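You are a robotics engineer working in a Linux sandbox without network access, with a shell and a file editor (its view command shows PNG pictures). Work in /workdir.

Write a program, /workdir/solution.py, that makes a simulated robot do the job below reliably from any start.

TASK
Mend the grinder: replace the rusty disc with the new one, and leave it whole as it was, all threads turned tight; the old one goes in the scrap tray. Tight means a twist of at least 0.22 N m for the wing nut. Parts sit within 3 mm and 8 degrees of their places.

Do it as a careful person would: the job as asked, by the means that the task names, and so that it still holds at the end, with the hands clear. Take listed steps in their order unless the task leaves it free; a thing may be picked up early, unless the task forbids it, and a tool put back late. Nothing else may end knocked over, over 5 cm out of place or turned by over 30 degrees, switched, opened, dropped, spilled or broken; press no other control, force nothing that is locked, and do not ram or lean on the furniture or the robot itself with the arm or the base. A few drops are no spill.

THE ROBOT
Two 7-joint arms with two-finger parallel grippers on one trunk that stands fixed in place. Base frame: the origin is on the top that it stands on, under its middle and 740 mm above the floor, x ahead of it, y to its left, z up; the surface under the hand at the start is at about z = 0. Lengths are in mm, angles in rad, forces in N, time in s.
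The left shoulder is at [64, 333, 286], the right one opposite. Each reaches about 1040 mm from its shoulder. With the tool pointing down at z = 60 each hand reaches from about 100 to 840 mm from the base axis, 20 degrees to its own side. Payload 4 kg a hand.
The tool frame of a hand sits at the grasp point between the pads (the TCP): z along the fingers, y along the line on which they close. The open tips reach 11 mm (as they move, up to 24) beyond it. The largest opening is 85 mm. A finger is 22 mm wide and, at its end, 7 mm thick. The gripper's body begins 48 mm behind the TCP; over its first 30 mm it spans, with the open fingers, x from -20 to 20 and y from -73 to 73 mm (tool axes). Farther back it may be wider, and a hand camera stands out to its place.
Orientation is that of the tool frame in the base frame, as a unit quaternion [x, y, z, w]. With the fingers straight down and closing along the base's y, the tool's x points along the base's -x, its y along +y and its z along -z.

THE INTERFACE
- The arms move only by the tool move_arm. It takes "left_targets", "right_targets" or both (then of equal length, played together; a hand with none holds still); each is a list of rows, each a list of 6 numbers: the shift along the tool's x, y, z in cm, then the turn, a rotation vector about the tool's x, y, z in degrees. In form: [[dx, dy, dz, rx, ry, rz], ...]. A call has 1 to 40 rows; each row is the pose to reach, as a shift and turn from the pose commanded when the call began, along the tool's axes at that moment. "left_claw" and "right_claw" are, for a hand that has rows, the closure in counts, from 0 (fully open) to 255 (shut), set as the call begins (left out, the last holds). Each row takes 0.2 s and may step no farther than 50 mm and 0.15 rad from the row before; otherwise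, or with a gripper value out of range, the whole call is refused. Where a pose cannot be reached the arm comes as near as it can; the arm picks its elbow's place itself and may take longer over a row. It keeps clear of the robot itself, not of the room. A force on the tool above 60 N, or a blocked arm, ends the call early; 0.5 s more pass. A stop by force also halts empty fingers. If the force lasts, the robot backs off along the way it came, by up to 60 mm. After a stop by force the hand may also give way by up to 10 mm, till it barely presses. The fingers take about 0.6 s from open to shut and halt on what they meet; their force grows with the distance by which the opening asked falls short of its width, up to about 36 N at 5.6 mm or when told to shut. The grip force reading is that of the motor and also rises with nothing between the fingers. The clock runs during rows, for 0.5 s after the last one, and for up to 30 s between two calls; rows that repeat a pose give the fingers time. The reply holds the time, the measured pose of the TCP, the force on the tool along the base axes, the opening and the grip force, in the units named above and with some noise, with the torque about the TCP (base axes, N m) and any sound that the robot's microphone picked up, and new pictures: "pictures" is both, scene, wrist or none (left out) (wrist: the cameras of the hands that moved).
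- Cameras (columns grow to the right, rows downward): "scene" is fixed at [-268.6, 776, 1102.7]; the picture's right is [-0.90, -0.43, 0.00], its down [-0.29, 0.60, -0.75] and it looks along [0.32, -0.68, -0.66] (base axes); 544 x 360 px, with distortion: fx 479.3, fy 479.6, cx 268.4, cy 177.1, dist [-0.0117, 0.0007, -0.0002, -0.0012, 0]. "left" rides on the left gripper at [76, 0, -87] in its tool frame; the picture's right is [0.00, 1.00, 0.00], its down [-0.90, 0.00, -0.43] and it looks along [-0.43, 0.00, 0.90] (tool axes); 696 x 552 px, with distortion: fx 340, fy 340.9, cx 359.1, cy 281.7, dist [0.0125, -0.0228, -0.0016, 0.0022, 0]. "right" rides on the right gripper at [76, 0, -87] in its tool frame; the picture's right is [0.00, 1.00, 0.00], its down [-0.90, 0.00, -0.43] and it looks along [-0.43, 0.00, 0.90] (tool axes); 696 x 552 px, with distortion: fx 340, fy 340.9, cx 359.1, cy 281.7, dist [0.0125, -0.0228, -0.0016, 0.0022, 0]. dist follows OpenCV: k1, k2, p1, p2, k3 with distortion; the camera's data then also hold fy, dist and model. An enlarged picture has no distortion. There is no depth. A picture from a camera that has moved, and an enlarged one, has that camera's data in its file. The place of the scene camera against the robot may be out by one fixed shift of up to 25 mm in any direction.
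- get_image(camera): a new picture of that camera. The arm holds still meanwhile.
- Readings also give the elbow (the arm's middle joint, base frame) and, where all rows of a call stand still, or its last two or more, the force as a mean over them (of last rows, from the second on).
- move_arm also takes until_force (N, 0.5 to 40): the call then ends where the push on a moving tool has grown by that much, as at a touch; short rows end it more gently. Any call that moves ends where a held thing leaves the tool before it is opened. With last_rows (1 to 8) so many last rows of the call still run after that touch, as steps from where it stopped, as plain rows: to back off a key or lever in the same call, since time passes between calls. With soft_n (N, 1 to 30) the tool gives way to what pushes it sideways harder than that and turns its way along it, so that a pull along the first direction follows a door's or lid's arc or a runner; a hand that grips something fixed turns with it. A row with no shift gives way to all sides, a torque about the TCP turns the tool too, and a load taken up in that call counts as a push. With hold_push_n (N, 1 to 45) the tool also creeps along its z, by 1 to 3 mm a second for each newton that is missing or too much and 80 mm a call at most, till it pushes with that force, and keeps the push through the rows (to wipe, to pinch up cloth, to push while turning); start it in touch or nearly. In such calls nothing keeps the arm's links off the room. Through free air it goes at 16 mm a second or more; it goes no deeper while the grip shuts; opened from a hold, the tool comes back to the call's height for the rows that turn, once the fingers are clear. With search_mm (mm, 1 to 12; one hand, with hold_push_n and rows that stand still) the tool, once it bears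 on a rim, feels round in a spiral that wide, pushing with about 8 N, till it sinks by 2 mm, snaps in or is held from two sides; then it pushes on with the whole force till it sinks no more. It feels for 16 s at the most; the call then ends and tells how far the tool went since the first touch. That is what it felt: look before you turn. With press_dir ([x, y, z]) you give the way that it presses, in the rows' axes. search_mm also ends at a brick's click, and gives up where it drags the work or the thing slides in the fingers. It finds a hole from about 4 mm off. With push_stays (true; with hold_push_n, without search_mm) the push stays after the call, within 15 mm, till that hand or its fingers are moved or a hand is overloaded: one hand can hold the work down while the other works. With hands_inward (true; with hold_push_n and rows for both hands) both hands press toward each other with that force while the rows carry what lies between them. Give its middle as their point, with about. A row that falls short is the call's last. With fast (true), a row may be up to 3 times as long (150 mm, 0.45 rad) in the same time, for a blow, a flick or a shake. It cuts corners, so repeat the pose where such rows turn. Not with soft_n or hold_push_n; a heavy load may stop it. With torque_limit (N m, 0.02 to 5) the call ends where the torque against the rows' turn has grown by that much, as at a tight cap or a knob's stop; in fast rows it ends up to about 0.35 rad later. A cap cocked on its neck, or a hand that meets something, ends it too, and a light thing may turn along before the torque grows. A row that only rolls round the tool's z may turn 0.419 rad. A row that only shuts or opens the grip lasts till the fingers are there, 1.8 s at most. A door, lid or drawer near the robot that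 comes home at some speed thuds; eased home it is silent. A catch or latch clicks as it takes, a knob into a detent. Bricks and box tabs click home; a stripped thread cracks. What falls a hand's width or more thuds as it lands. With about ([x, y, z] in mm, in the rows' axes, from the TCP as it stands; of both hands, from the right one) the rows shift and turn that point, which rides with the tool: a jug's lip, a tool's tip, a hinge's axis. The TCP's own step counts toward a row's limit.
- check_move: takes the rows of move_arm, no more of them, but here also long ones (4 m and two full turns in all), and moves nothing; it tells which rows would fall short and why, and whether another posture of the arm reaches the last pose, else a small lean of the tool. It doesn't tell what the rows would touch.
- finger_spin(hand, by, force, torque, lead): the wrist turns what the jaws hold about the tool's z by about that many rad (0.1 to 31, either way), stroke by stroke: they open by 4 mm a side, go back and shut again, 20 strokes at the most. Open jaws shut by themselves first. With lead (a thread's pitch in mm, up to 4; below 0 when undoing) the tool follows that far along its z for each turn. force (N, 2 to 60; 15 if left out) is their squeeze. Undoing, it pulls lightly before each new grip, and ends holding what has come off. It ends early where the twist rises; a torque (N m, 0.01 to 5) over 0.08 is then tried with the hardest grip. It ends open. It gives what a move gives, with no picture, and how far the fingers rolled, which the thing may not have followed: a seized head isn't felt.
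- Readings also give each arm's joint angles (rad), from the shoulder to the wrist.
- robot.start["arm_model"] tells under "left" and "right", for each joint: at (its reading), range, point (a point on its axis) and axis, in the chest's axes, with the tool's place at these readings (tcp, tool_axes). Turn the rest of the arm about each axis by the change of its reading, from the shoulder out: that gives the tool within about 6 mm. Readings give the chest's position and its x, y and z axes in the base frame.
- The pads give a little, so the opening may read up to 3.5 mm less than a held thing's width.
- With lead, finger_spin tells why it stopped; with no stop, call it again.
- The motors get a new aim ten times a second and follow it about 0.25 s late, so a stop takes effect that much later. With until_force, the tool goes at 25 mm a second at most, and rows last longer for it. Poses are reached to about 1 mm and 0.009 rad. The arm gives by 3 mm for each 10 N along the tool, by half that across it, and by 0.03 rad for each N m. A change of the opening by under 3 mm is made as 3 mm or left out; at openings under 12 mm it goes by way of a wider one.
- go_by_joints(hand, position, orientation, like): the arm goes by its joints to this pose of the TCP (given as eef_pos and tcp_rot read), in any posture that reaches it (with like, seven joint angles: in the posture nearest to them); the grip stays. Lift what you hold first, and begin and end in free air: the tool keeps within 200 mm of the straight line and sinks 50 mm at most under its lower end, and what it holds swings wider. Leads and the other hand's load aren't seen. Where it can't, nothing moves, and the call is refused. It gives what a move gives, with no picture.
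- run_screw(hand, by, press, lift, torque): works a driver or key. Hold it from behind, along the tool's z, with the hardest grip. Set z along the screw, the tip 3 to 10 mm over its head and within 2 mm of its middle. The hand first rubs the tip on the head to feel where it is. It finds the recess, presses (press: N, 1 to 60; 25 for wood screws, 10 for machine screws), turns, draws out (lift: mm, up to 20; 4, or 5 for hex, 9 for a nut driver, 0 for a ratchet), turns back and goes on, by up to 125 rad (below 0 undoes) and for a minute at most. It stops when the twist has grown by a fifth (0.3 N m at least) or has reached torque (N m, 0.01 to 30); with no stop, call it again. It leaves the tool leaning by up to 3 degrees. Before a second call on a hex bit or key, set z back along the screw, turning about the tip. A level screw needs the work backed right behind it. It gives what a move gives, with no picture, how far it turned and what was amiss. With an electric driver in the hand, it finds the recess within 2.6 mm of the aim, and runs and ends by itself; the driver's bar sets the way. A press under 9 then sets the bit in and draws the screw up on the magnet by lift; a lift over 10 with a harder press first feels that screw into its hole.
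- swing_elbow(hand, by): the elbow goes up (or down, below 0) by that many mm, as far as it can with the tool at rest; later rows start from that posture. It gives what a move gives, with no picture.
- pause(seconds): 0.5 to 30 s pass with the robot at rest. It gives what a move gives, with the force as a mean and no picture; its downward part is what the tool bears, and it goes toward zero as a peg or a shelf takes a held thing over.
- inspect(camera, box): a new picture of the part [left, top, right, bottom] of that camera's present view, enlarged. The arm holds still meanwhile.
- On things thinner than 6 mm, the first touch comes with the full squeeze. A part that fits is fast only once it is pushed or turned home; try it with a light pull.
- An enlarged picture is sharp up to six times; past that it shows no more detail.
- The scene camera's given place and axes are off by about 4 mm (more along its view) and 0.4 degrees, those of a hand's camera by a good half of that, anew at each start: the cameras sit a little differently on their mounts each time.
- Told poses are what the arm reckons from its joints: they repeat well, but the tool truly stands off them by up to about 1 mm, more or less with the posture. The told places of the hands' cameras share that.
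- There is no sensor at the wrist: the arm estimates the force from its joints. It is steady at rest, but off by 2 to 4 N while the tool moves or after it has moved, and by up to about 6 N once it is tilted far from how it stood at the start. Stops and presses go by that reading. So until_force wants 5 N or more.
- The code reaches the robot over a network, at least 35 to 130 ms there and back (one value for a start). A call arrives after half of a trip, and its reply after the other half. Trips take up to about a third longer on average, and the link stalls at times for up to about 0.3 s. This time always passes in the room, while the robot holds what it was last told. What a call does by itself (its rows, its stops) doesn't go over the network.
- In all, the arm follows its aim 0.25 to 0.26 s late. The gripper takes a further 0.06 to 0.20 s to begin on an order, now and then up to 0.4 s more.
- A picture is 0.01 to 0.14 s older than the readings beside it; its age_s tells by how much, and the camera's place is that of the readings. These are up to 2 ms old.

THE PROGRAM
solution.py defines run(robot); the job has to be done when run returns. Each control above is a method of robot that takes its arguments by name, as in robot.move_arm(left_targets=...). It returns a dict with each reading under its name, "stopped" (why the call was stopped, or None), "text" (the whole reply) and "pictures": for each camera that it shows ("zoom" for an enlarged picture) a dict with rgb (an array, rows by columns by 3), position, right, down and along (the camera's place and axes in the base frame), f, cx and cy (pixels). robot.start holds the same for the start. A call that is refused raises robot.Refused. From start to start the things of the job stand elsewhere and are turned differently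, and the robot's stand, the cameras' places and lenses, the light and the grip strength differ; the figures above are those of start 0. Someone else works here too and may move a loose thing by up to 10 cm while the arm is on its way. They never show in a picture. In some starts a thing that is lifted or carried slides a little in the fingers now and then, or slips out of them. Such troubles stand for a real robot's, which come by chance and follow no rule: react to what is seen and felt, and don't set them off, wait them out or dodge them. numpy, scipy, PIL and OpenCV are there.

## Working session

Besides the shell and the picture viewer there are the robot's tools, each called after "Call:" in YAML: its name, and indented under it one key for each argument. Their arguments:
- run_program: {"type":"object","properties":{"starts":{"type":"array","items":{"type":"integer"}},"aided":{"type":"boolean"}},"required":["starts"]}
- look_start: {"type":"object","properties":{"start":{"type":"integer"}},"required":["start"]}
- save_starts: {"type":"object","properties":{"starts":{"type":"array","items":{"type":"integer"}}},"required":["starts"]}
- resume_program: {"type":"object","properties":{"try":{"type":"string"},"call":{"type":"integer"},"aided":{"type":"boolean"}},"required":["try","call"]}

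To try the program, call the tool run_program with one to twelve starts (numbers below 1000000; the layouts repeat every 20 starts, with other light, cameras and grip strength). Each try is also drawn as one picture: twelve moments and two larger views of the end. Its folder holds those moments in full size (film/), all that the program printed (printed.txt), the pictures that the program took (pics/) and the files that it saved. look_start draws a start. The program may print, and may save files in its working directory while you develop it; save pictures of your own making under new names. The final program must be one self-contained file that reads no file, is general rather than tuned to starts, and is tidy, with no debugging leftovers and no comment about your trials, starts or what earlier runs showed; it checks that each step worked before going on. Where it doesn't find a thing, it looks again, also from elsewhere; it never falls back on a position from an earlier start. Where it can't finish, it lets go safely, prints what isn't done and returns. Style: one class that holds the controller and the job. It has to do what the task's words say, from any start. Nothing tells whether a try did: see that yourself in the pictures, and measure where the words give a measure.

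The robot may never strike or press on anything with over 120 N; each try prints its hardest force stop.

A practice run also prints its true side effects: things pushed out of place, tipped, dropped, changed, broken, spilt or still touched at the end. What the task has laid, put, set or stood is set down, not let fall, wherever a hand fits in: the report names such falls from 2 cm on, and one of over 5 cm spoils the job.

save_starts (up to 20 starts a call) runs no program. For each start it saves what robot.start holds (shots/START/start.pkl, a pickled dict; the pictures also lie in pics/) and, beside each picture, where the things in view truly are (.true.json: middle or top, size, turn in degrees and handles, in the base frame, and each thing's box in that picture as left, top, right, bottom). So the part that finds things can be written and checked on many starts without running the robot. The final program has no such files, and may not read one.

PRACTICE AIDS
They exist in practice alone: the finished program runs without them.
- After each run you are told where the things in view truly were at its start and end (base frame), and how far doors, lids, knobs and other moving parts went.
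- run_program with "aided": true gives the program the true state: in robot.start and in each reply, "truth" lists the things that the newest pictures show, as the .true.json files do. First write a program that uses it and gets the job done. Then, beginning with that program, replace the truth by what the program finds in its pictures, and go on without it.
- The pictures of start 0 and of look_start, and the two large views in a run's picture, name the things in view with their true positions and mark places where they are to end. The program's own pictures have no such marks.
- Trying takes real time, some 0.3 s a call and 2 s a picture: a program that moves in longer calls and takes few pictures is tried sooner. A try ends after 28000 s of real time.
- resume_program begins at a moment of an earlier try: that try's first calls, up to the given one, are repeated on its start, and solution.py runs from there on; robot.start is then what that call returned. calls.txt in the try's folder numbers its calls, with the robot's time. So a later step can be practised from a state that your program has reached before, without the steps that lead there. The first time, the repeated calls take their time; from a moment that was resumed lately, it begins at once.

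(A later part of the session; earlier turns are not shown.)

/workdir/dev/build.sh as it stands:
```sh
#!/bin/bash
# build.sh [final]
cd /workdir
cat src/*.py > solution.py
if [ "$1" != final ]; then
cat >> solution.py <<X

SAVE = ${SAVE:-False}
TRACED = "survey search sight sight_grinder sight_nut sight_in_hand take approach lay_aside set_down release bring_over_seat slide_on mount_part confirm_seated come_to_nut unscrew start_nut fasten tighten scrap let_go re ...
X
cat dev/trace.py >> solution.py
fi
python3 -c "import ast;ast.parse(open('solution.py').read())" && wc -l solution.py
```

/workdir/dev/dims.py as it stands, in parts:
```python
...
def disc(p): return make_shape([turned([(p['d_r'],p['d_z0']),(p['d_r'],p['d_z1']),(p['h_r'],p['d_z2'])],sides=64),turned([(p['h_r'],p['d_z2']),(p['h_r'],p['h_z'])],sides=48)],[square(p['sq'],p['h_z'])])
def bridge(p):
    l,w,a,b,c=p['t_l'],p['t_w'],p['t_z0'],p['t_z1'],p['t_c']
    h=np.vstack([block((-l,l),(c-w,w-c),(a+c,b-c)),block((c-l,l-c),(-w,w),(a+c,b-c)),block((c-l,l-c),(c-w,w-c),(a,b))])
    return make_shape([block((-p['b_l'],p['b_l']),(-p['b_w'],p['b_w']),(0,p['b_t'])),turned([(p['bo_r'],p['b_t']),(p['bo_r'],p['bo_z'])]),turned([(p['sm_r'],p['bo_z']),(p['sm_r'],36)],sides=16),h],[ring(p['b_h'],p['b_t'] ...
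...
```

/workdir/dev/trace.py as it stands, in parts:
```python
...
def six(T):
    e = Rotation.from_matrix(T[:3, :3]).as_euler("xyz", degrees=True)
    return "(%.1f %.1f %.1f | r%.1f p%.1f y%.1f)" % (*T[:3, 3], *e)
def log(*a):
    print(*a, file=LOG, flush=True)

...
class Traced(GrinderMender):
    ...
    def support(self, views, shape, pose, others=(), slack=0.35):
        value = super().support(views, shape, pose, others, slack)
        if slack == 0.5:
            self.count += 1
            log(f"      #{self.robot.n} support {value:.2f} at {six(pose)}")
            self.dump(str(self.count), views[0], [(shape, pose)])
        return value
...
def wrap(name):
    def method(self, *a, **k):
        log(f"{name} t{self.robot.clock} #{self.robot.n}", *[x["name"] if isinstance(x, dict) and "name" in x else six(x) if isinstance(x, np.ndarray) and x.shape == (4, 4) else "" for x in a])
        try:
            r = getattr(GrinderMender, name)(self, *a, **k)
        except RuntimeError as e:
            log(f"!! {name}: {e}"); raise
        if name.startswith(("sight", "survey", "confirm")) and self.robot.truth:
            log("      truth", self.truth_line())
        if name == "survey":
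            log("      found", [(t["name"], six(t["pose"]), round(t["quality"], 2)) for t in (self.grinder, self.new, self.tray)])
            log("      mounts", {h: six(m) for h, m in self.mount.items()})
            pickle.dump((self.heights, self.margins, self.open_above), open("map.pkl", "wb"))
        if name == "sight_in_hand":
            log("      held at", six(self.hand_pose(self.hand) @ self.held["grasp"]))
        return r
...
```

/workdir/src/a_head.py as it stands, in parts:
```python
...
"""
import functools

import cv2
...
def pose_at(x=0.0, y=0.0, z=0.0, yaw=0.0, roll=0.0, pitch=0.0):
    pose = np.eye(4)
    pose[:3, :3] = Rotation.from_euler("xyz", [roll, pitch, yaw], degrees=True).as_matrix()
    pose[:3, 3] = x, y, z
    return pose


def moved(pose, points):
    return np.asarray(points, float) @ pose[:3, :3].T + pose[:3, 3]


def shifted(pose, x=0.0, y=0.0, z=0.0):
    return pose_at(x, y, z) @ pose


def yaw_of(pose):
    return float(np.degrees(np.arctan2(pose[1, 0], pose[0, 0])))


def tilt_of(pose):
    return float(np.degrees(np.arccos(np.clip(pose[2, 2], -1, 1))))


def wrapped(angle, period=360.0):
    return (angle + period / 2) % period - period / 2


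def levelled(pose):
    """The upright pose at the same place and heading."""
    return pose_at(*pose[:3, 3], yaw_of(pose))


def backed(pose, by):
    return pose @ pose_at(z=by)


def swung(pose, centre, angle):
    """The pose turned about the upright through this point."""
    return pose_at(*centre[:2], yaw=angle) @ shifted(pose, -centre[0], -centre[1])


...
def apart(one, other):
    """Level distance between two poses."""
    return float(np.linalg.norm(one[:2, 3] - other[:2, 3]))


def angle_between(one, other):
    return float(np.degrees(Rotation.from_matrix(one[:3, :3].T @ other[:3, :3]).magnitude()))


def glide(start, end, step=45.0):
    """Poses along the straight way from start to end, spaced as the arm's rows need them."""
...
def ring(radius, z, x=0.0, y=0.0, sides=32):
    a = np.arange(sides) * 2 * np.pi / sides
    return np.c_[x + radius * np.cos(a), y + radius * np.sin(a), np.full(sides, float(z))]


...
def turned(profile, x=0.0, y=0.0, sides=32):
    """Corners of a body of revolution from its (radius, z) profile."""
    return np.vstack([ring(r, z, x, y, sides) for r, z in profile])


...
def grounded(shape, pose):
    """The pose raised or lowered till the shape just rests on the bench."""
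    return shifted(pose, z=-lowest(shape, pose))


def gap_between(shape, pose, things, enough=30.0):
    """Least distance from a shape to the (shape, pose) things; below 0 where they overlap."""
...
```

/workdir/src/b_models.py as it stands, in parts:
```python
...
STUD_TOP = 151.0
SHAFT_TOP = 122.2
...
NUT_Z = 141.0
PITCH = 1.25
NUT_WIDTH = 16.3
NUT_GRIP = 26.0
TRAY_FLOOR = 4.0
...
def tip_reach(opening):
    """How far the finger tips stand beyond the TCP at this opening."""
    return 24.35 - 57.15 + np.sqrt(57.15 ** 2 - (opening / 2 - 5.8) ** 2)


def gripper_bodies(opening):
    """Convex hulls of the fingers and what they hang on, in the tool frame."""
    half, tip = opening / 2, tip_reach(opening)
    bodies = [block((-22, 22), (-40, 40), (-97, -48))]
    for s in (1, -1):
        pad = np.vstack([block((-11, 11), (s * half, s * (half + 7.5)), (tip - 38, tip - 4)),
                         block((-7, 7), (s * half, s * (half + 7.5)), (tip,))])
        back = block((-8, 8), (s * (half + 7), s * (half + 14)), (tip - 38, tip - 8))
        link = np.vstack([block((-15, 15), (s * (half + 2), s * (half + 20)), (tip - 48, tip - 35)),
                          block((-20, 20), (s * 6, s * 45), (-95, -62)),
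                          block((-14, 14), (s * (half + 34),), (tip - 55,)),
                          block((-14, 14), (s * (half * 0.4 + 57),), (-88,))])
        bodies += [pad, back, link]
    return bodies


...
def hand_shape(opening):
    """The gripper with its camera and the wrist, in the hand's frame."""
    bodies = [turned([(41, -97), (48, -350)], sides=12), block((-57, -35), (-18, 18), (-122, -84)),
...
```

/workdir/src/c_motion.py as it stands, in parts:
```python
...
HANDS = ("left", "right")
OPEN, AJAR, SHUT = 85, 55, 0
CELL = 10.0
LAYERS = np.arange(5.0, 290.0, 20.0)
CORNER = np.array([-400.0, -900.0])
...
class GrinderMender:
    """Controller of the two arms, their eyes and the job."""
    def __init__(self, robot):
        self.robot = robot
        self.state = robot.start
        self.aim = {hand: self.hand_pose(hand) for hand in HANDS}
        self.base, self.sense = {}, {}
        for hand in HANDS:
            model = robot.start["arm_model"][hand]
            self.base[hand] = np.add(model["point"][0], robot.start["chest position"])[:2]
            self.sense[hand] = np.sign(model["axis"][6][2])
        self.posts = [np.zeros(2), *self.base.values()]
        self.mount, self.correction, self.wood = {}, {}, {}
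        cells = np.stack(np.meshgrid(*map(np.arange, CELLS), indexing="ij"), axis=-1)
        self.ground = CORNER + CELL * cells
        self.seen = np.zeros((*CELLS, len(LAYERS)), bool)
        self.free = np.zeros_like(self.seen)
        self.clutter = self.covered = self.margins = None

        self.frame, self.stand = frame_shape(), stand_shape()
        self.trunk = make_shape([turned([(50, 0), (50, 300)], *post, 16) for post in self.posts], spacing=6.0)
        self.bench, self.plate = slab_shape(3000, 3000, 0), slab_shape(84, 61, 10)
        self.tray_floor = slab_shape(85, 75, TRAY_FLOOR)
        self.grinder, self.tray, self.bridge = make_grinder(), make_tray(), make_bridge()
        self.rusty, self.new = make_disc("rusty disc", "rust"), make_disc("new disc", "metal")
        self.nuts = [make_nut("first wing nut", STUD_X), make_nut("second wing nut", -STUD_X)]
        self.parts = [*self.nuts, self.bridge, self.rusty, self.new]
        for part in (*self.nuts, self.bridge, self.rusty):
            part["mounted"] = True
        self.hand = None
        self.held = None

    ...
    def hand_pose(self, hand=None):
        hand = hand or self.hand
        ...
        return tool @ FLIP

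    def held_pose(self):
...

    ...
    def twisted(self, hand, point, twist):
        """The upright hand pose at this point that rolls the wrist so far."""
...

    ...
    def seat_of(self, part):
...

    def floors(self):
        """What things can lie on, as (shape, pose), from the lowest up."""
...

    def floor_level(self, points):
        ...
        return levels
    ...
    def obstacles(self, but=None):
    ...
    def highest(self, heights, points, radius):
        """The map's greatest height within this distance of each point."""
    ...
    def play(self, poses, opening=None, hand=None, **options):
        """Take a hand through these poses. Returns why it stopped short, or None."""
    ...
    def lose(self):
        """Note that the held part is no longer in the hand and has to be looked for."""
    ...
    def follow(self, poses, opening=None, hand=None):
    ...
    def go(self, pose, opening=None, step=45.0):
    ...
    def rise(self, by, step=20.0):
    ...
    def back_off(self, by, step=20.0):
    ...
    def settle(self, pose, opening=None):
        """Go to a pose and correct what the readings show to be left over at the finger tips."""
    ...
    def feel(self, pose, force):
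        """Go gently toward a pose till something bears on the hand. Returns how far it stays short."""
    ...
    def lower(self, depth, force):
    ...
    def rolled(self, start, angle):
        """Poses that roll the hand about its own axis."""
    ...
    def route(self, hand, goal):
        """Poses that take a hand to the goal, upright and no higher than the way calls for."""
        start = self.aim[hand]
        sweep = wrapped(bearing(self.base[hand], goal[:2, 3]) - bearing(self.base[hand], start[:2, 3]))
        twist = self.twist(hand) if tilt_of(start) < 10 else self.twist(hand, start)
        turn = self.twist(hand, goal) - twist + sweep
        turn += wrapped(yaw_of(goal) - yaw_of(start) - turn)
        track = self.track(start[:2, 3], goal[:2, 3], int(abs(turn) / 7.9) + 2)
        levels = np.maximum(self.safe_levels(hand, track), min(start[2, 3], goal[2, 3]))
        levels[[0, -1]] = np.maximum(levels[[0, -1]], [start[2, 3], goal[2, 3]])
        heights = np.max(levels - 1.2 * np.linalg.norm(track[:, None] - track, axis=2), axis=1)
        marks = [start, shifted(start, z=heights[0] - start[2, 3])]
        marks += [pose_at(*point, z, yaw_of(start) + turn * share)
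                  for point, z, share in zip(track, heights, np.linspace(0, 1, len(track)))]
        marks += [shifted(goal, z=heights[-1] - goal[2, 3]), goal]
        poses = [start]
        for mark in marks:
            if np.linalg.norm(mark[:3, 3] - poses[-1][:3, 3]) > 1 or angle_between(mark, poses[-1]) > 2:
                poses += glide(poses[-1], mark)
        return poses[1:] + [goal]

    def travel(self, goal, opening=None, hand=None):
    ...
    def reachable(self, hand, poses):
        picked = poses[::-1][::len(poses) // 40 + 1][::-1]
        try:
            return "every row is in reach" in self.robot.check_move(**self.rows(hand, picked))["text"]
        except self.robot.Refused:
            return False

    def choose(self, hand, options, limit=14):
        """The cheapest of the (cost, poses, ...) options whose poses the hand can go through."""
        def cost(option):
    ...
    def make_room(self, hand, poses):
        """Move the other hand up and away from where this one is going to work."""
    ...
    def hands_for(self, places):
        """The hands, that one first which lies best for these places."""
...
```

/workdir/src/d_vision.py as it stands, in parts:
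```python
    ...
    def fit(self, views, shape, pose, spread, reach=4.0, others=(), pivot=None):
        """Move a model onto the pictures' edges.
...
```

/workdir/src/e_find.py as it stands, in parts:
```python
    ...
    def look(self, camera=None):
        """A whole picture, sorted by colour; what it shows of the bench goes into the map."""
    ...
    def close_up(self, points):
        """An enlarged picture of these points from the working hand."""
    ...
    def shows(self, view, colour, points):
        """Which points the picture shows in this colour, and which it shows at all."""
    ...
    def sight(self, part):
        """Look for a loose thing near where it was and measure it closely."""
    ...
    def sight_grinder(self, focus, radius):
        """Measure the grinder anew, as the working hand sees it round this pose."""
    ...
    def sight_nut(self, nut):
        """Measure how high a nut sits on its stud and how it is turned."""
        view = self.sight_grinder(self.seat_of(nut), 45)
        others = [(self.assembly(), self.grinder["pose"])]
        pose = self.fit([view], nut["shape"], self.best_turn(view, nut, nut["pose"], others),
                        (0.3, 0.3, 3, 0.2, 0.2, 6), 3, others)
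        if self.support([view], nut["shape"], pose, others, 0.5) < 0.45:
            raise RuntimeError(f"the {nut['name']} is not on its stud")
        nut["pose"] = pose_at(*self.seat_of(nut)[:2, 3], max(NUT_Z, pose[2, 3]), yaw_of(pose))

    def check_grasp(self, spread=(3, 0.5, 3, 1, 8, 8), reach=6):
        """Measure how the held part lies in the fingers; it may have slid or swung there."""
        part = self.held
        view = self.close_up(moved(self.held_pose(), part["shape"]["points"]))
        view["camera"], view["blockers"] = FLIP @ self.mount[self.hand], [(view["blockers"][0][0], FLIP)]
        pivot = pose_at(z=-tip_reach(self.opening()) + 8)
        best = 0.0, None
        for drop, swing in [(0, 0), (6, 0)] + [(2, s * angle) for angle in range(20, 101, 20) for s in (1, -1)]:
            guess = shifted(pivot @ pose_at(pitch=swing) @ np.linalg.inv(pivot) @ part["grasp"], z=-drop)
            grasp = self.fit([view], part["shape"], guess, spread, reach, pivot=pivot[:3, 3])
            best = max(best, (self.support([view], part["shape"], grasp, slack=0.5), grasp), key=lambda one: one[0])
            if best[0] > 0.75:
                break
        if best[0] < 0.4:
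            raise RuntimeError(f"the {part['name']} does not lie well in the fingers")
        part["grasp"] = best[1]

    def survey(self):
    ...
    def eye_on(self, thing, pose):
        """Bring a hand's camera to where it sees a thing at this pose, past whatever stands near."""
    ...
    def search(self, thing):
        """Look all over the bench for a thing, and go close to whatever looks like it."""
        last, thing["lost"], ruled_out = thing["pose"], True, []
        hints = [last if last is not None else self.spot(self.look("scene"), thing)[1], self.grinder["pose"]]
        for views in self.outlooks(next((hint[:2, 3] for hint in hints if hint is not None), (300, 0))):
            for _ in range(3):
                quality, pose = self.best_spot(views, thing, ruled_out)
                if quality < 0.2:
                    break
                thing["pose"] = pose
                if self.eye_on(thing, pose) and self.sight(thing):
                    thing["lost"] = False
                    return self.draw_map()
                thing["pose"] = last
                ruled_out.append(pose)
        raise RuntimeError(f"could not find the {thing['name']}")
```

```bash
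cd /workdir && cat > src/f_job.py <<'EOF'
    # ------------------------------------------------------------ taking and setting down

    def sunk(self, pose, opening):
        """How far the hand would have to rise from this pose to keep off the floors."""
        corners = np.vstack(hand_shape(opening)["bodies"])
        points = moved(pose, corners)
        return max(0.0, np.max(self.floor_level(points) + 0.4 + 0.07 * np.maximum(0, corners[:, 2]) - points[:, 2]))

    def landing(self, part, grasp, width):
        """(cost, pose at the origin) for the best way to leave a part that is held so on the bench."""
        options = [(1000.0, None)]
        for rest in part["rests"]:
            for roll in range(-30, 31, 5):
                pose = grounded(part["shape"], pose_at(roll=roll) @ rest)
                hand = pose @ np.linalg.inv(grasp)
                drop = self.sunk(shifted(hand, x=-2000), round(width))
                if tilt_of(hand) < 62 and drop < 8:
                    cost = tilt_of(hand) ** 2 / 40 + 1.5 * abs(roll) + 8 * drop + 300 * (tilt_of(rest) > 0)
                    options.append((cost, shifted(pose, z=drop)))
        return min(options, key=lambda option: option[0])

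    def ways_to_hold(self, part):
        """(cost, hand poses, hold, opening) for the ways in which the hand fits round a part."""
        ways, itself = [], [(part["shape"], part["pose"])]
        for hold in part["holds"]:
            width, point = hold["width"], moved(part["pose"], hold["point"])
            for opening in (opening_for(width), round(width + 12)):
                pose = part["pose"] @ hold["pose"]
                pose = shifted(pose, z=max(self.sunk(pose, round(width)), self.sunk(pose, opening)))
                along, _, height = moved(np.linalg.inv(pose), point)
                if tilt_of(pose) > 62 or abs(along) > 9 or height + tip_reach(width) < 2.5:
                    continue
                poses = [backed(pose, by) for by in (0, 25, 50, HOVER)]
                poses += [shifted(poses[-1], z=by) for by in (40, 80)]
                room = self.room(hand_shape(opening), poses, part)
                if room > 2.5 and gap_between(hand_shape(opening), pose, itself, 2) > 1:
                    cost = tilt_of(pose) ** 2 / 40 + 8 * max(0, 12 - room)
                    if not hold["straight"]:
                        cost += 200 + self.landing(part, np.linalg.inv(pose) @ part["pose"], width)[0]
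                    ways.append((cost, [poses[3], pose], hold, opening))
                    break
            if sum(way[0] < 30 for way in ways) >= 12:
                break
        return ways

    def approach(self, part, goal):
        """Bring the hand that lies best for the part and its goal near it. Returns the way to hold it."""
        ways, found = self.ways_to_hold(part), []
        for hand in self.hands_for([part["pose"][:2, 3], goal[:2, 3]]):
            way = self.choose(hand, ways)
            if way:
                found.append((hand, way))
                if way[0] < min(way[0] for way in ways) + 150:
                    break
        if not found:
            raise RuntimeError(f"neither hand gets at the {part['name']}")
        self.hand, (_, poses, hold, opening) = min(found, key=lambda option: option[1][0])
        self.make_room(self.hand, poses)
        self.travel(poses[0], opening)
        return poses[-1], hold

    def miss(self, part):
        """Give up on a step because a thing is not where it should be."""
        part["lost"], part["mounted"] = True, False
        raise RuntimeError(f"the {part['name']} is not where it should be")

    def pick(self, part, goal):
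        """Close a hand on a part and lift it clear. Returns the hold."""
        self.approach(part, goal)
        if part["mounted"]:
            self.sight_grinder(part["pose"], part["radius"] + 10)
        elif not self.sight(part):
            self.miss(part)
        target, hold = self.approach(part, goal)
        self.settle(backed(target, 30))
        shape, others = part["shape"], self.obstacles(part)
        view = self.close_up(moved(part["pose"], shape["points"]))
        pose = self.fit([view], shape, part["pose"], (1.5, 1.5, 0.2, 0.1, 0.1, 2), 3, others)
        if self.support([view], shape, pose, others, 0.5) < 0.4:
            self.miss(part)
        part["pose"], target = pose, pose @ np.linalg.inv(part["pose"]) @ target
        self.settle(backed(target, 30))
        if self.feel(target, 10) > 3.5:
            raise RuntimeError(f"the fingers met something near the {part['name']}")
        self.settle(target)
        self.close_on(part, hold["width"])
        self.held, part["mounted"] = part, False
        part["grasp"] = np.linalg.inv(self.hand_pose()) @ pose
        part["grasp"][1, 3] = 0.0
        self.check_grasp((1.5, 1.0, 0.3, 0.2, 0.2, 3), 3)
        if self.feel(shifted(backed(self.aim[self.hand], 25), z=5), 22) > 5:
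            raise RuntimeError(f"the {part['name']} is caught")
        if tilt_of(target) > 10:
            self.back_off(HOVER - 25)
        return hold

    def take(self, part, goal):
        """Get a part into a straight hold, by way of the bench if it lies badly."""
        for _ in range(4):
            if self.pick(part, goal)["straight"]:
                return
            self.lay_aside()
        raise RuntimeError(f"the {part['name']} does not stand up")

    def close_on(self, part, width):
        self.grip(SHUT)
        if not -4.5 < self.opening() - width < 3:
            raise RuntimeError(f"the fingers did not close on the {part['name']}")

    def holding_at(self, pose):
        """The hand pose that puts the held part at this pose."""
        return pose @ np.linalg.inv(self.held["grasp"])

    def line_up(self, pose):
        """The same, with the grasp measured anew; the part must not have swung far in the fingers."""
        self.check_grasp()
        if angle_between(self.holding_at(pose), self.aim[self.hand]) > 20:
            raise RuntimeError(f"the {self.held['name']} has turned in the fingers")
        return self.holding_at(pose)

    def sink(self, level, force):
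        """Lower the held part till something bears it. True if its foot then is at this level."""
        self.lower(self.held_pose()[2, 3] - level + 4, force)
        if self.held_pose()[2, 3] > level + 2:
            self.check_grasp()
        return self.held_pose()[2, 3] <= level + 2

    def release(self, pose):
        """Open where the held part rests, at about this pose, and draw the hand back."""
        self.held["pose"], self.held = pose, None
        self.grip(opening_for(self.opening()))
        self.back_off(HOVER)

    def set_down(self, pose):
        """Lower the held part onto a floor, let go once that bears it and see that it stays."""
        part = self.held
        self.feel(self.line_up(shifted(pose, z=12)), 14)
        if not (self.sink(pose[2, 3], 6) or self.sink(pose[2, 3], 9)):
            self.shunned.append(pose[:2, 3])
            raise RuntimeError(f"something is in the way of the {part['name']}")
        self.release(pose)
        if not self.sight(part):
            self.miss(part)

    def free_points(self, part):
        """Well spaced points of the bare bench for a part to wait at, with their costs."""
        points = self.ground[::2, ::2][self.margins[::2, ::2] > 100]
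        points = points[(points[:, 0] > 100) & (self.highest(self.covered, points, 30) == 0)]
        for point, distance in ([(self.posts[0], 200), (self.grinder["pose"][:2, 3], 165)]
                                + [(base, 250) for base in self.base.values()] + [(bad, 50) for bad in self.shunned]):
            points = points[np.linalg.norm(points - point, axis=1) > distance]
        goal = (self.tray if part is self.rusty else self.grinder)["pose"][:2, 3]
        costs = (0.7 * np.linalg.norm(points - goal, axis=1) + 0.3 * np.linalg.norm(points - self.aim[self.hand][:2, 3], axis=1)
                 + 3 * np.maximum(0, np.linalg.norm(points - self.base[self.hand], axis=1) - 580)
                 + np.maximum(0, self.highest(self.clutter, points, 120) - 70))
        for thing in (self.tray, *self.parts):
            if thing is not part and not thing["mounted"]:
                gap = np.linalg.norm(points - thing["pose"][:2, 3], axis=1) - thing["radius"] - part["radius"]
                costs += 2 * np.maximum(0, 70 - gap)
        while len(points):
            point = points[costs.argmin()]
            yield costs.min(), point
            far = np.linalg.norm(points - point, axis=1) > 45
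            points, costs = points[far], costs[far]

    def free_places(self, part):
        """(cost, hand poses, part pose) for the ways to leave the held part on the bench."""
        rest = self.landing(part, part["grasp"], self.opening())[1]
        if rest is None:
            raise RuntimeError(f"the {part['name']} does not lie well in the fingers")
        grip, shape = self.holding_at(rest), hand_shape(opening_for(self.opening()))
        leaning = max(tilt_of(rest), tilt_of(grip)) > 12
        options, places = [], 0
        for cost, point in self.free_points(part):
            before = len(options)
            for twist in (-120, -90, -60, 60, 90, 120) if leaning else range(-135, 136, 45):
                pose = pose_at(*point, 0, yaw_of(self.twisted(self.hand, (*point, 0), twist)) - yaw_of(grip)) @ rest
                end = self.holding_at(pose)
                if self.highest(self.covered, moved(pose, part["shape"]["points"][::40]), 15).any():
                    continue
                poses = [end] + [end @ pose_at(pitch=lean) for lean in (-50, 50) if tilt_of(rest) > 60]
                room = min(self.room(part["shape"], [pose]), self.room(shape, [end, backed(end, HOVER)]))
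                if room > 12:
                    cost_here = cost + 6 * (30 - self.room(shape, poses)) + 2 * leaning * abs(abs(twist) - 90)
                    options.append((cost_here, [backed(levelled(end), HOVER), backed(end, HOVER), end], pose))
            places += len(options) > before
            if places > 5 + 6 * leaning:
                break
        return options

    def lay_aside(self):
        """Leave the held part on a free spot of the bench, upright if the hold allows it."""
        part = self.held
        for _ in range(6):
            self.check_grasp()
            option = self.choose(self.hand, self.free_places(part), limit=30)
            if option is None:
                break
            _, (lookout, hover, _), pose = option
            self.travel(lookout)
            spot = (moved(pose, part["shape"]["points"][::40])[:, None] + ring(12, 0, sides=6)) * [1, 1, 0]
            bare, shown = self.shows(self.look(), "wood", spot)
            if np.sum(shown & ~bare) <= 0.05 * shown.sum():
                self.travel(hover)
                return self.set_down(pose)
            self.shunned.append(pose[:2, 3])
        raise RuntimeError(f"there is no free spot for the {part['name']}")

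    # ------------------------------------------------------------ fitting

    def bring_over_seat(self, options, top):
        """Carry the held part to just over what it has to slide onto, all measured anew.

        options are (cost, the part's pose on the grinder, further hand poses to be in reach).
        """
        part = self.held
        choices = []
        for cost, seat, further in options:
            end = self.holding_at(self.grinder["pose"] @ seat)
            peek = moved(pose_at(yaw=yaw_of(end)), part["peek"])
            choices.append((cost, [shifted(end, *peek), shifted(end, z=part["peek"][2]), end, *further], seat))
        choice = self.choose(self.hand, choices)
        if choice is None:
            raise RuntimeError(f"this hand cannot fit the {part['name']}")
        _, (peek, *_), seat = choice
        self.travel(peek)
        self.sight_grinder(self.seat_of(part), max(45, part["radius"] + 35))
        pose = self.grinder["pose"] @ seat
        self.go(self.line_up(shifted(pose, z=part["peek"][2])))
        over = shifted(pose, z=top + 8 - seat[2, 3])
        self.settle(self.holding_at(over))
        if not self.check_grasp() or tilt_of(part["grasp"]) > 10:
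            raise RuntimeError(f"the {part['name']} does not lie well in the fingers")
        self.settle(self.holding_at(over))
        return pose

    def slide_on(self, level, force):
        """Lower the held part to this level, feeling for the opening if it stands on a rim."""
        if not (self.sink(level, force) or self.sink(level, force + 4)):
            self.play([self.aim[self.hand]] * 5, hold_push_n=10, search_mm=4)
            if not self.sink(level, force):
                raise RuntimeError(f"the {self.held['name']} does not go down onto its seat")

    def mount_part(self, part):
        """Put the new disc on the shaft or the bridge on the studs."""
        if not part["mounted"]:
            self.take(part, self.seat_of(part))
            options = [(150.0 * (part is self.bridge and turn > 0), part["seat"] @ pose_at(yaw=turn), [])
                       for turn in range(0, 360, part["period"])]
            pose = self.bring_over_seat(options, STUD_TOP if part is self.bridge else SHAFT_TOP)
            self.slide_on(pose[2, 3], 12)
            part["mounted"] = True
            self.release(pose)
        else:
            self.eye_on(part, part["pose"])
        if not self.seated(part):
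            self.miss(part)

    def seated(self, part):
        """Whether the working hand sees the disc or the bridge sit in its place."""
        view = self.sight_grinder(self.seat_of(part), part["radius"] + 35)
        seat = self.seat_of(part)
        pose = self.fit([view], part["shape"], seat, (0.7, 0.7, 3, 2, 2, 3), 4)
        return (self.support([view], part["shape"], pose, slack=0.5) > 0.45 and tilt_of(pose) < 3
                and np.linalg.norm(pose[:3, 3] - seat[:3, 3]) < 2.5)

    # ------------------------------------------------------------ the wing nuts

    def stroke_ranges(self, hand, nut):
        """(cost, poses, first yaw) for the half turns in which a hand could work this nut."""
        point = self.seat_of(nut)[:3, 3] + [0, 0, NUT_GRIP]
        options = []
        for spare, middles in ((30, (0, -25, 25, -50, 50)), (0, (0, -40, 40, -75, 75))):
            for middle in middles:
                start = self.twisted(hand, point, middle - 90 - spare)
                poses = [backed(start, HOVER), start, *self.rolled(start, 180 + 2 * spare)]
                options.append((abs(middle) + 100 * (not spare), poses, yaw_of(start) + spare))
        return options

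    def come_to_nut(self, nut):
        """Set the open fingers round a nut on its stud. Returns the yaw where the strokes' range begins."""
        for hand in self.hands_for([self.seat_of(nut)[:2, 3]]):
            option = self.choose(hand, self.stroke_ranges(hand, nut))
            if option:
                break
        else:
            raise RuntimeError(f"neither hand can turn the {nut['name']}")
        self.hand, first = hand, option[2]

        def grip(height):
            return pose_at(*nut["pose"][:2, 3], nut["pose"][2, 3] + NUT_GRIP + height,
                           first + (yaw_of(nut["pose"]) - first) % 180)

        for height in (HOVER, 35):
            self.travel(grip(height), AJAR)
            if not self.sight_nut(nut):
                self.miss(nut)
        self.travel(grip(35))
        if self.feel(grip(0), 10) > 3.5:
            raise RuntimeError(f"the fingers met something over the {nut['name']}")
        return first

    def regrip(self, nut, angle):
        """Open, roll the hand by this angle round the nut and shut it again."""
        aim = self.aim[self.hand]
        start = pose_at(*nut["pose"][:2, 3], nut["pose"][2, 3] + NUT_GRIP, yaw_of(aim))
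        self.follow([aim] * 4 + glide(aim, start) + self.rolled(start, angle), AJAR)
        self.close_on(nut, NUT_WIDTH)

    def comes_off(self):
        """Try with a light pull whether the thread has let go of the gripped nut."""
        before = self.hand_pose()[2, 3]
        self.rise(3.5, step=2)
        if self.hand_pose()[2, 3] > before + 1.5:
            return True
        self.rise(-3.5)
        return False

    def unscrew(self, nut):
        """Turn a nut off its stud; it ends in the hand."""
        first = self.come_to_nut(nut)
        self.regrip(nut, 0)
        for _ in range(22):
            angle = 90 - wrapped(yaw_of(self.aim[self.hand]) - first - 90)
            self.follow(self.rolled(self.aim[self.hand], angle))
            nut["pose"] = shifted(nut["pose"] @ pose_at(yaw=angle), z=PITCH * angle / 360)
            if nut["pose"][2, 3] > STUD_TOP - 5 and self.comes_off():
                self.held, nut["mounted"] = nut, False
                nut["grasp"] = pose_at(z=-NUT_GRIP - 0.5)
                self.rise(25, step=6)
                return self.check_grasp((1.5, 0.5, 2, 1, 3, 15))
            self.regrip(nut, -180)
        raise RuntimeError(f"the {nut['name']} does not come off")

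    def start_nut(self, nut):
        """Set a nut on its stud and turn it till the thread holds it. Returns the strokes' first yaw."""
        self.take(nut, self.seat_of(nut))
        options = []
        for cost, _, first in self.stroke_ranges(self.hand, nut):
            seat = nut["seat"] @ pose_at(yaw=first + 180 + yaw_of(nut["grasp"]) - yaw_of(self.grinder["pose"]))
            options.append((cost, seat, self.rolled(self.holding_at(self.grinder["pose"] @ seat), -200)))
        pose = self.bring_over_seat(options, STUD_TOP)
        first = yaw_of(self.aim[self.hand]) - 180
        self.slide_on(STUD_TOP - 2.8, 6)
        start = self.aim[self.hand]
        stop = self.play([shifted(swung(start, pose[:2, 3], -180 * share), z=-1.2 * share)
                          for share in np.arange(1, 24) / 23], torque_limit=0.6)
        if self.comes_off():
            raise RuntimeError(f"the {nut['name']} did not take the thread")
        nut["pose"] = pose_at(*pose[:2, 3], STUD_TOP - 3.5, yaw_of(self.held_pose()))
        nut["mounted"], self.held = True, None
        if stop:
            raise RuntimeError(f"the {nut['name']} turns too hard")
        return first

    def fasten(self, nut):
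        """Run a nut down its stud and turn it tight."""
        first = self.come_to_nut(nut) if nut["mounted"] else self.start_nut(nut)
        for _ in range(24):
            left = wrapped(yaw_of(self.aim[self.hand]) - first - 90) + 90
            self.regrip(nut, 180 if left < 30 else 0)
            left += 180 * (left < 30)
            stop = self.play(self.rolled(self.aim[self.hand], -left), torque_limit=0.5)
            angle = left - wrapped(yaw_of(self.aim[self.hand]) - first - 90) - 90
            nut["pose"] = pose_at(*nut["pose"][:2, 3], max(NUT_Z, nut["pose"][2, 3] - PITCH * angle / 360),
                                  yaw_of(self.aim[self.hand]))
            if stop and self.tighten(left - angle + 25):
                break
        else:
            raise RuntimeError(f"the {nut['name']} does not get tight")
        self.rise(50)
        if not self.sight_nut(nut):
            self.miss(nut)
        if nut["pose"][2, 3] > NUT_Z + 2.5:
            self.unscrew(nut)
            raise RuntimeError(f"the {nut['name']} was stuck before its seat")

    def tighten(self, room):
        """Turn on in small steps. True if the twist, felt as the fingers let go, was enough."""
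        def torque():
            return self.state[f"{self.hand}_torque"][2]

        for _ in range(int(room // 7)):
            self.play(self.rolled(self.aim[self.hand], -7) * 2)
            if torque() > 0.8:
                break
        loaded = torque()
        self.grip(AJAR)
        return loaded - torque() > 0.5

    # ------------------------------------------------------------ the job

    def remove_nut(self, nut):
        if nut["mounted"]:
            self.unscrew(nut)
            self.lay_aside()

    def remove_bridge(self, bridge):
        if bridge["mounted"]:
            self.pick(bridge, bridge["pose"])
            self.lay_aside()

    def in_tray(self, part):
        return np.all(np.abs(moved(np.linalg.inv(self.tray["pose"]), part["pose"][:3, 3])) < (82, 72, 30))

    def scrap(self, disc):
        """Set the old disc down in the middle of the tray."""
        self.take(disc, self.tray["pose"])
        for _ in range(4):
            before = self.tray["pose"]
            options = []
            for twist in range(-150, 151, 30):
                yaw = yaw_of(self.twisted(self.hand, before[:3, 3], twist) @ disc["grasp"])
                end = self.holding_at(pose_at(*before[:2, 3], TRAY_FLOOR, yaw))
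                options.append((0.0, [end @ pose_at(x=45, z=HOVER), backed(end, HOVER), end], yaw))
            option = self.choose(self.hand, options)
            if option is None:
                raise RuntimeError("this hand does not reach the tray")
            self.travel(option[1][0])
            if not self.sight(self.tray):
                self.search(self.tray)
            elif apart(before, self.tray["pose"]) < 25:
                pose = pose_at(*self.tray["pose"][:2, 3], TRAY_FLOOR, option[2])
                self.go(backed(self.holding_at(pose), HOVER))
                self.set_down(pose)
                if self.in_tray(disc):
                    return
                break
        raise RuntimeError("the rusty disc is not in the tray")

    def retrieve(self, part):
        """Find a part that is not where it should be, and take it away from where it is in the way."""
        self.search(part)
        if not part["mounted"] and (part["pose"][2, 3] > 30 or self.in_tray(part)) and part is not self.rusty:
            self.pick(part, self.seat_of(part))
            self.lay_aside()

    def withdraw(self):
        """Draw the working hand back from its work, opening it unless it carries a part."""
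        if self.hand:
            if not self.held:
                self.play([self.aim[self.hand]], min(OPEN, self.opening() + 14))
            if self.aim[self.hand][2, 3] < 240:
                self.feel(backed(self.aim[self.hand], 60), 22)

    def recover(self):
        """After a mishap: get the hand free and find what is missing."""
        self.withdraw()
        if self.held:
            self.lay_aside()
        for part in self.parts:
            if part["lost"]:
                self.retrieve(part)

    def attempt(self, step, *arguments):
        """Do a step, and again after a mishap. True if it is done in the end."""
        for again in range(10):
            try:
                if again:
                    self.recover()
                step(*arguments)
                return True
            except (RuntimeError, self.robot.Refused) as trouble:
                print(f"Trouble: {trouble}.")
            except LookupError as trouble:
                print(f"Trouble: {trouble}.")
                break
        return False

    def let_go(self):
        """Give up safely: lower what is held till something bears it, open and draw back."""
        with contextlib.suppress(RuntimeError, self.robot.Refused):
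            if self.held:
                self.lay_aside()
        with contextlib.suppress(RuntimeError, self.robot.Refused):
            if self.held:
                self.lower(self.held_pose()[2, 3] + 20, 9)
                self.lose()
            self.withdraw()

    def run(self):
        steps = [("find the things", self.survey),
                 *[(f"take off the {nut['name']}", self.remove_nut, nut) for nut in self.nuts],
                 ("take off the bridge", self.remove_bridge, self.bridge),
                 ("put the rusty disc in the tray", self.scrap, self.rusty),
                 ("put the new disc on the shaft", self.mount_part, self.new),
                 ("put the bridge back", self.mount_part, self.bridge),
                 *[(f"turn the {nut['name']} tight", self.fasten, nut) for nut in self.nuts]]
        while steps and self.attempt(*steps[0][1:]):
            steps.pop(0)
        self.let_go()
        print("Not done: " + "; ".join(step[0] for step in steps) + "." if steps else "The grinder is mended.")


def run(robot):
    GrinderMender(robot).run()
EOF
python3 - <<'EOF'
import re
def sub(f,a,b,n=1):
    s=open(f).read(); assert s.count(a)>=1,(f,a); open(f,'w').write(s.replace(a,b) if n==0 else s.replace(a,b,n))
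sub('src/a_head.py','import functools\n','import contextlib\nimport functools\n')
sub('src/b_models.py','def gripper_bodies(opening):','''def opening_for(width):
    """How far the fingers open to pass a thing of this width."""
    return max(AJAR, round(width + 22))


def gripper_bodies(opening):''')
sub('src/c_motion.py','OPEN, AJAR, SHUT = 85, 55, 0\n','OPEN, AJAR, SHUT = 85, 55, 0\nHOVER = 85.0\n')
sub('src/c_motion.py','        self.clutter = self.covered = self.margins = None\n','        self.clutter = self.covered = self.margins = None\n        self.shunned = []\n')
sub('src/c_motion.py','''        start = self.aim[hand]
        sweep =''','''        start = self.aim[hand]
        if np.linalg.norm(goal[:3, 3] - start[:3, 3]) < 10 and angle_between(start, goal) < 16:
            return glide(start, goal)
        sweep =''')
sub('src/e_find.py','''        """Measure how high a nut sits on its stud and how it is turned."""''','''        """Measure how high a nut sits on its stud and how it is turned. False if it is not there."""''')
sub('src/e_find.py','''            raise RuntimeError(f"the {nut['name']} is not on its stud")
        nut["pose"] = pose_at(*self.seat_of(nut)[:2, 3], max(NUT_Z, pose[2, 3]), yaw_of(pose))
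''','''            return False
        nut["pose"] = pose_at(*self.seat_of(nut)[:2, 3], max(NUT_Z, pose[2, 3]), yaw_of(pose))
        return True
''')
sub('src/e_find.py','''        """Measure how the held part lies in the fingers; it may have slid or swung there."""''','''        """Measure how the held part lies in the fingers, where it may have slid or swung. False if unsure."""''')
sub('src/e_find.py','''            best = max(best, (self.support([view], part["shape"], grasp, slack=0.5), grasp), key=lambda one: one[0])
            if best[0] > 0.75:
                break
        if best[0] < 0.4:
            raise RuntimeError(f"the {part['name']} does not lie well in the fingers")
        part["grasp"] = best[1]
''','''            support = self.support([view], part["shape"], grasp, slack=0.5)
            if support > best[0] + 0.06:
                best = support, grasp
            if best[0] > 0.7:
                break
        if best[0] > 0.4:
            part["grasp"] = best[1]
        return best[0] > 0.4
''')
sub('src/e_find.py','''raise RuntimeError(f"could not find the {thing['name']}")''','''raise LookupError(f"could not find the {thing['name']}")''')
sub('dev/build.sh','sight_in_hand take approach lay_aside set_down release bring_over_seat slide_on mount_part confirm_seated','check_grasp take pick approach lay_aside set_down release bring_over_seat slide_on mount_part seated sink retrieve withdraw eye_on')
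sub('dev/trace.py','''(t["name"], six(t["pose"]), round(t["quality"], 2))''','''(t["name"], six(t["pose"]))''')
sub('dev/trace.py','''(self.heights, self.margins, self.open_above)''','''(self.clutter, self.margins, self.covered)''')
sub('dev/trace.py','''        if name == "sight_in_hand":
            log("      held at", six(self.hand_pose(self.hand) @ self.held["grasp"]))''','''        if name == "check_grasp":
            log("      held at", r, six(self.held_pose()), "grasp", six(self.held["grasp"]))
        if name == "approach":
            log("      hold", six(r[0]), r[1]["width"], r[1]["straight"])''')
sub('dev/trace.py','''("sight", "survey", "confirm")''','''("sight", "survey", "seated", "search")''')
EOF
dev/build.sh; cat dev/slides.py | head -30; cd dev && time python3 det.py 0 6
```

```text
1736 solution.py
import re,sys,glob
for d in sorted(sum((glob.glob(f'/workdir/runs/{a}*') for a in sys.argv[1:]),[])):
    L=open(d+'/log.txt').read().split('\n'); prev=None; o=None; name=''
    for i,l in enumerate(L):
        m=re.search(r' o([\d.]+) j7',l)
        if m: o=float(m[1])
        if l.startswith(('take','unscrew','release')): prev=None; name=' '.join(l.split()[3:6])
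        if l.startswith('sight_in_hand'):
            m=re.search(r'#(\d+) support ([\d.]+) at \((\S+) (\S+) (\S+) \| r(\S+) p(\S+) y(\S+)\)',L[i+1])
            if not m: continue
            v=[float(x) for x in m.groups()[2:]]
            if prev and (max(abs(a-b) for a,b in zip(v[:3],prev[:3]))>1.2 or max(abs(a-b) for a,b in zip(v[3:5],prev[3:5]))>4.5 or abs(o-po)>.6 or float(m[2])<.75):
                print(d[-11:],m[1],name[:16],m[2],prev,po,'->',v,o)
            prev=v; po=o
0 bridge: 0.54/  1/ -0 0.61/  1/ -0 0.51/ 40/ -1 | w disc: 0.73/  1/  0 0.60/  2/  0 0.59/ 31/  0 | p tray: 0.57/  2/ -0 0.58/  1/ -0 0.42/ 18/ -4 0.2 1.9
1 bridge:      -       0.74/  1/  0 0.45/ 33/  0 | w disc: 0.19/207/  0 0.76/  1/  0 0.76/ 40/  0 | p tray:      -            -       0.66/ 27/  0 0.2 1.2
2 bridge: 0.64/  2/ -0 0.53/  1/ -0 0.35/ 23/  1 | w disc: 0.70/  2/  0 0.77/  1/  0 0.25/ 22/  0 | p tray:      -       0.10/ 83/-22 0.46/ 28/  1 0.2 1.6
3 bridge: 0.45/  2/  0 0.59/  2/  0 0.30/ 45/ -0 | w disc: 0.69/  1/  0 0.42/  4/  0 0.77/ 41/  0 | p tray: 0.58/  1/  0 0.31/ 11/  3 0.46/ 37/  1 0.2 2.8
4 bridge: 0.65/  1/  0 0.67/  1/ -0 0.35/ 32/ -2 | w disc: 0.55/  1/  0 0.70/  0/  0 0.79/ 31/  0 | p tray: 0.09/110/ 27      -       0.43/ 25/  0 0.2 1.4
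5 bridge: 0.78/  1/  0 0.60/  2/ -0 0.57/ 11/  0 | w disc: 0.37/  1/  0 0.84/  1/  0 0.25/647/  0 | p tray:      -       0.57/  4/ -0 0.69/  9/  0 0.2 1.9
real	0m14.466s
user	0m20.270s
sys	0m0.351s
```

```bash
cd /workdir && python3 - <<'EOF'
def sub(f,a,b,n=1):
    s=open(f).read(); assert s.count(a)>=1,(f,a); open(f,'w').write(s.replace(a,b,n))
sub('dev/trace.py','''            log(f"!! {name}: {e}"); raise
''','''            log(f"!! {name}: {e}"); raise
        except (KeyError, IndexError):
            log("!! BUG", traceback.format_exc()); print("BUG"); raise
''')
EOF
dev/build.sh
```

```text
1738 solution.py
```

Call:
run_program:
  starts: [25,27,29,22]
  aided: true

```text
start 25: the program ran to its end; ended at 874 s after 424 calls; force stops 0; side effects: none; picture: runs/014_start25/film.png
truly, at the start (base frame, mm): new disc middle [351.0, -439.0, 14.0], turned -156.0 degrees; pressure bridge middle [360.0, -250.0, 153.0], turned -90.0 degrees; wing nut middle [360.0, -178.0, 152.0], turned -90.0 degrees; wing nut middle [360.0, -322.0, 152.0], turned -90.0 degrees; rusty disc middle [360.0, -250.0, 114.0], turned -90.0 degrees; scrap tray top [218.0, -100.0, 4.0], turned -117.0 degrees; leaflet middle [637.0, -580.0, 133.0], turned -95.0 degrees
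truly, at the end (base frame, mm): new disc middle [360.0, -250.0, 114.0], turned -89.0 degrees; pressure bridge middle [360.0, -249.0, 153.0], turned -90.0 degrees; wing nut middle [360.0, -178.0, 152.0], turned -100.0 degrees; wing nut middle [360.0, -322.0, 152.0], turned -112.0 degrees; rusty disc middle [218.0, -100.0, 18.0], turned -66.0 degrees; scrap tray top [218.0, -100.0, 4.0], turned -117.0 degrees; scrap tray middle [218.0, -100.0, 20.0], turned -117.0 degrees
The grinder is mended.
t 873.6 calls 424 real 981

start 27: the program ran to its end; ended at 520 s after 557 calls; force stops 0; side effects: none; picture: runs/014_start27/film.png
truly, at the start (base frame, mm): new disc middle [260.0, -316.0, 14.0], turned 72.0 degrees; pressure bridge middle [219.0, -64.0, 153.0], turned -45.0 degrees; wing nut middle [168.0, -13.0, 152.0], turned -45.0 degrees; wing nut middle [270.0, -115.0, 152.0], turned -45.0 degrees; rusty disc middle [219.0, -64.0, 114.0], turned -45.0 degrees; scrap tray top [93.0, 125.0, 4.0], turned -42.0 degrees; leaflet middle [592.0, -97.0, 133.0], turned -33.0 degrees
truly, at the end (base frame, mm): new disc middle [260.0, -316.0, 14.0], turned 72.0 degrees; pressure bridge middle [359.0, -320.0, 23.0], turned -65.0 degrees; wing nut middle [382.0, 179.0, 11.0], turned 21.0 degrees; wing nut middle [381.0, -160.0, 11.0], turned 28.0 degrees; rusty disc middle [219.0, -63.0, 114.0], turned -45.0 degrees; scrap tray top [93.0, 125.0, 4.0], turned -42.0 degrees; scrap tray middle [93.0, 125.0, 20.0], turned -42.0 degrees; leaflet middle [592.0, -97.0, 133.0], turned -33.0 degrees
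Trouble: this hand does not reach the tray.
Trouble: there is no free spot for the rusty disc.
Trouble: there is no free spot for the rusty disc.
Trouble: there is no free spot for the rusty disc.
Trouble: there is no free spot for the rusty disc.
Trouble: there is no free spot for the rusty disc.
Trouble: there is no free spot for the rusty disc.
Trouble: there is no free spot for the rusty disc.
Trouble: there is no free spot for the rusty disc.
Trouble: there is no free spot for the rusty disc.
Not done: put the rusty disc in the tray; put the new disc on the shaft; put the bridge back; turn the first wing nut tight; turn the second wing nut tight.
t 519.5 calls 557 real 717

start 29: the program ran to its end; ended at 1033 s after 524 calls; force stops 0; side effects: none; picture: runs/014_start29/film.png
truly, at the start (base frame, mm): new disc middle [249.0, -244.0, 14.0], turned -38.0 degrees; pressure bridge middle [260.0, -50.0, 153.0], turned -90.0 degrees; wing nut middle [260.0, 22.0, 152.0], turned -90.0 degrees; wing nut middle [260.0, -122.0, 152.0], turned -90.0 degrees; rusty disc middle [260.0, -50.0, 114.0], turned -90.0 degrees; scrap tray top [240.0, 183.0, 4.0], turned -124.0 degrees; scrubbing brush middle [610.0, 253.0, 42.0], turned -84.0 degrees; scrap tray middle [240.0, 183.0, 20.0], turned -124.0 degrees
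truly, at the end (base frame, mm): new disc middle [260.0, -50.0, 114.0], turned 0.0 degrees; pressure bridge middle [260.0, -50.0, 153.0], turned -90.0 degrees; wing nut middle [260.0, 22.0, 152.0], turned -14.0 degrees; wing nut middle [260.0, -122.0, 152.0], turned -150.0 degrees; rusty disc middle [236.0, 176.0, 18.0], turned -81.0 degrees; scrap tray middle [240.0, 183.0, 20.0], turned -124.0 degrees
Trouble: the second wing nut did not take the thread.
The grinder is mended.
t 1032.7 calls 524 real 1194

start 22: the program ran to its end; ended at 605 s after 324 calls; force stops 0; side effects: none; picture: runs/014_start22/film.png
truly, at the start (base frame, mm): new disc middle [307.0, -292.0, 14.0], turned 21.0 degrees; pressure bridge middle [219.0, -64.0, 153.0], turned -45.0 degrees; wing nut middle [168.0, -13.0, 152.0], turned -45.0 degrees; wing nut middle [270.0, -115.0, 152.0], turned -45.0 degrees; rusty disc middle [219.0, -64.0, 114.0], turned -45.0 degrees; scrap tray top [97.0, 132.0, 4.0], turned -33.0 degrees; leaflet middle [611.0, -164.0, 133.0], turned -64.0 degrees
truly, at the end (base frame, mm): new disc middle [307.0, -292.0, 14.0], turned 21.0 degrees; pressure bridge middle [479.0, -400.0, 23.0], turned -54.0 degrees; wing nut middle [381.0, 101.0, 11.0], turned 30.0 degrees; wing nut middle [380.0, -119.0, 11.0], turned -144.0 degrees; rusty disc middle [198.0, -30.0, 142.0], turned -50.0 degrees; scrap tray top [97.0, 132.0, 4.0], turned -33.0 degrees
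Trouble: the second wing nut has turned in the fingers.
Trouble: the rusty disc slipped out of the fingers.
Trouble: could not find the rusty disc.
Not done: put the rusty disc in the tray; put the new disc on the shaft; put the bridge back; turn the first wing nut tight; turn the second wing nut tight.
t 605.4 calls 324 real 713
```

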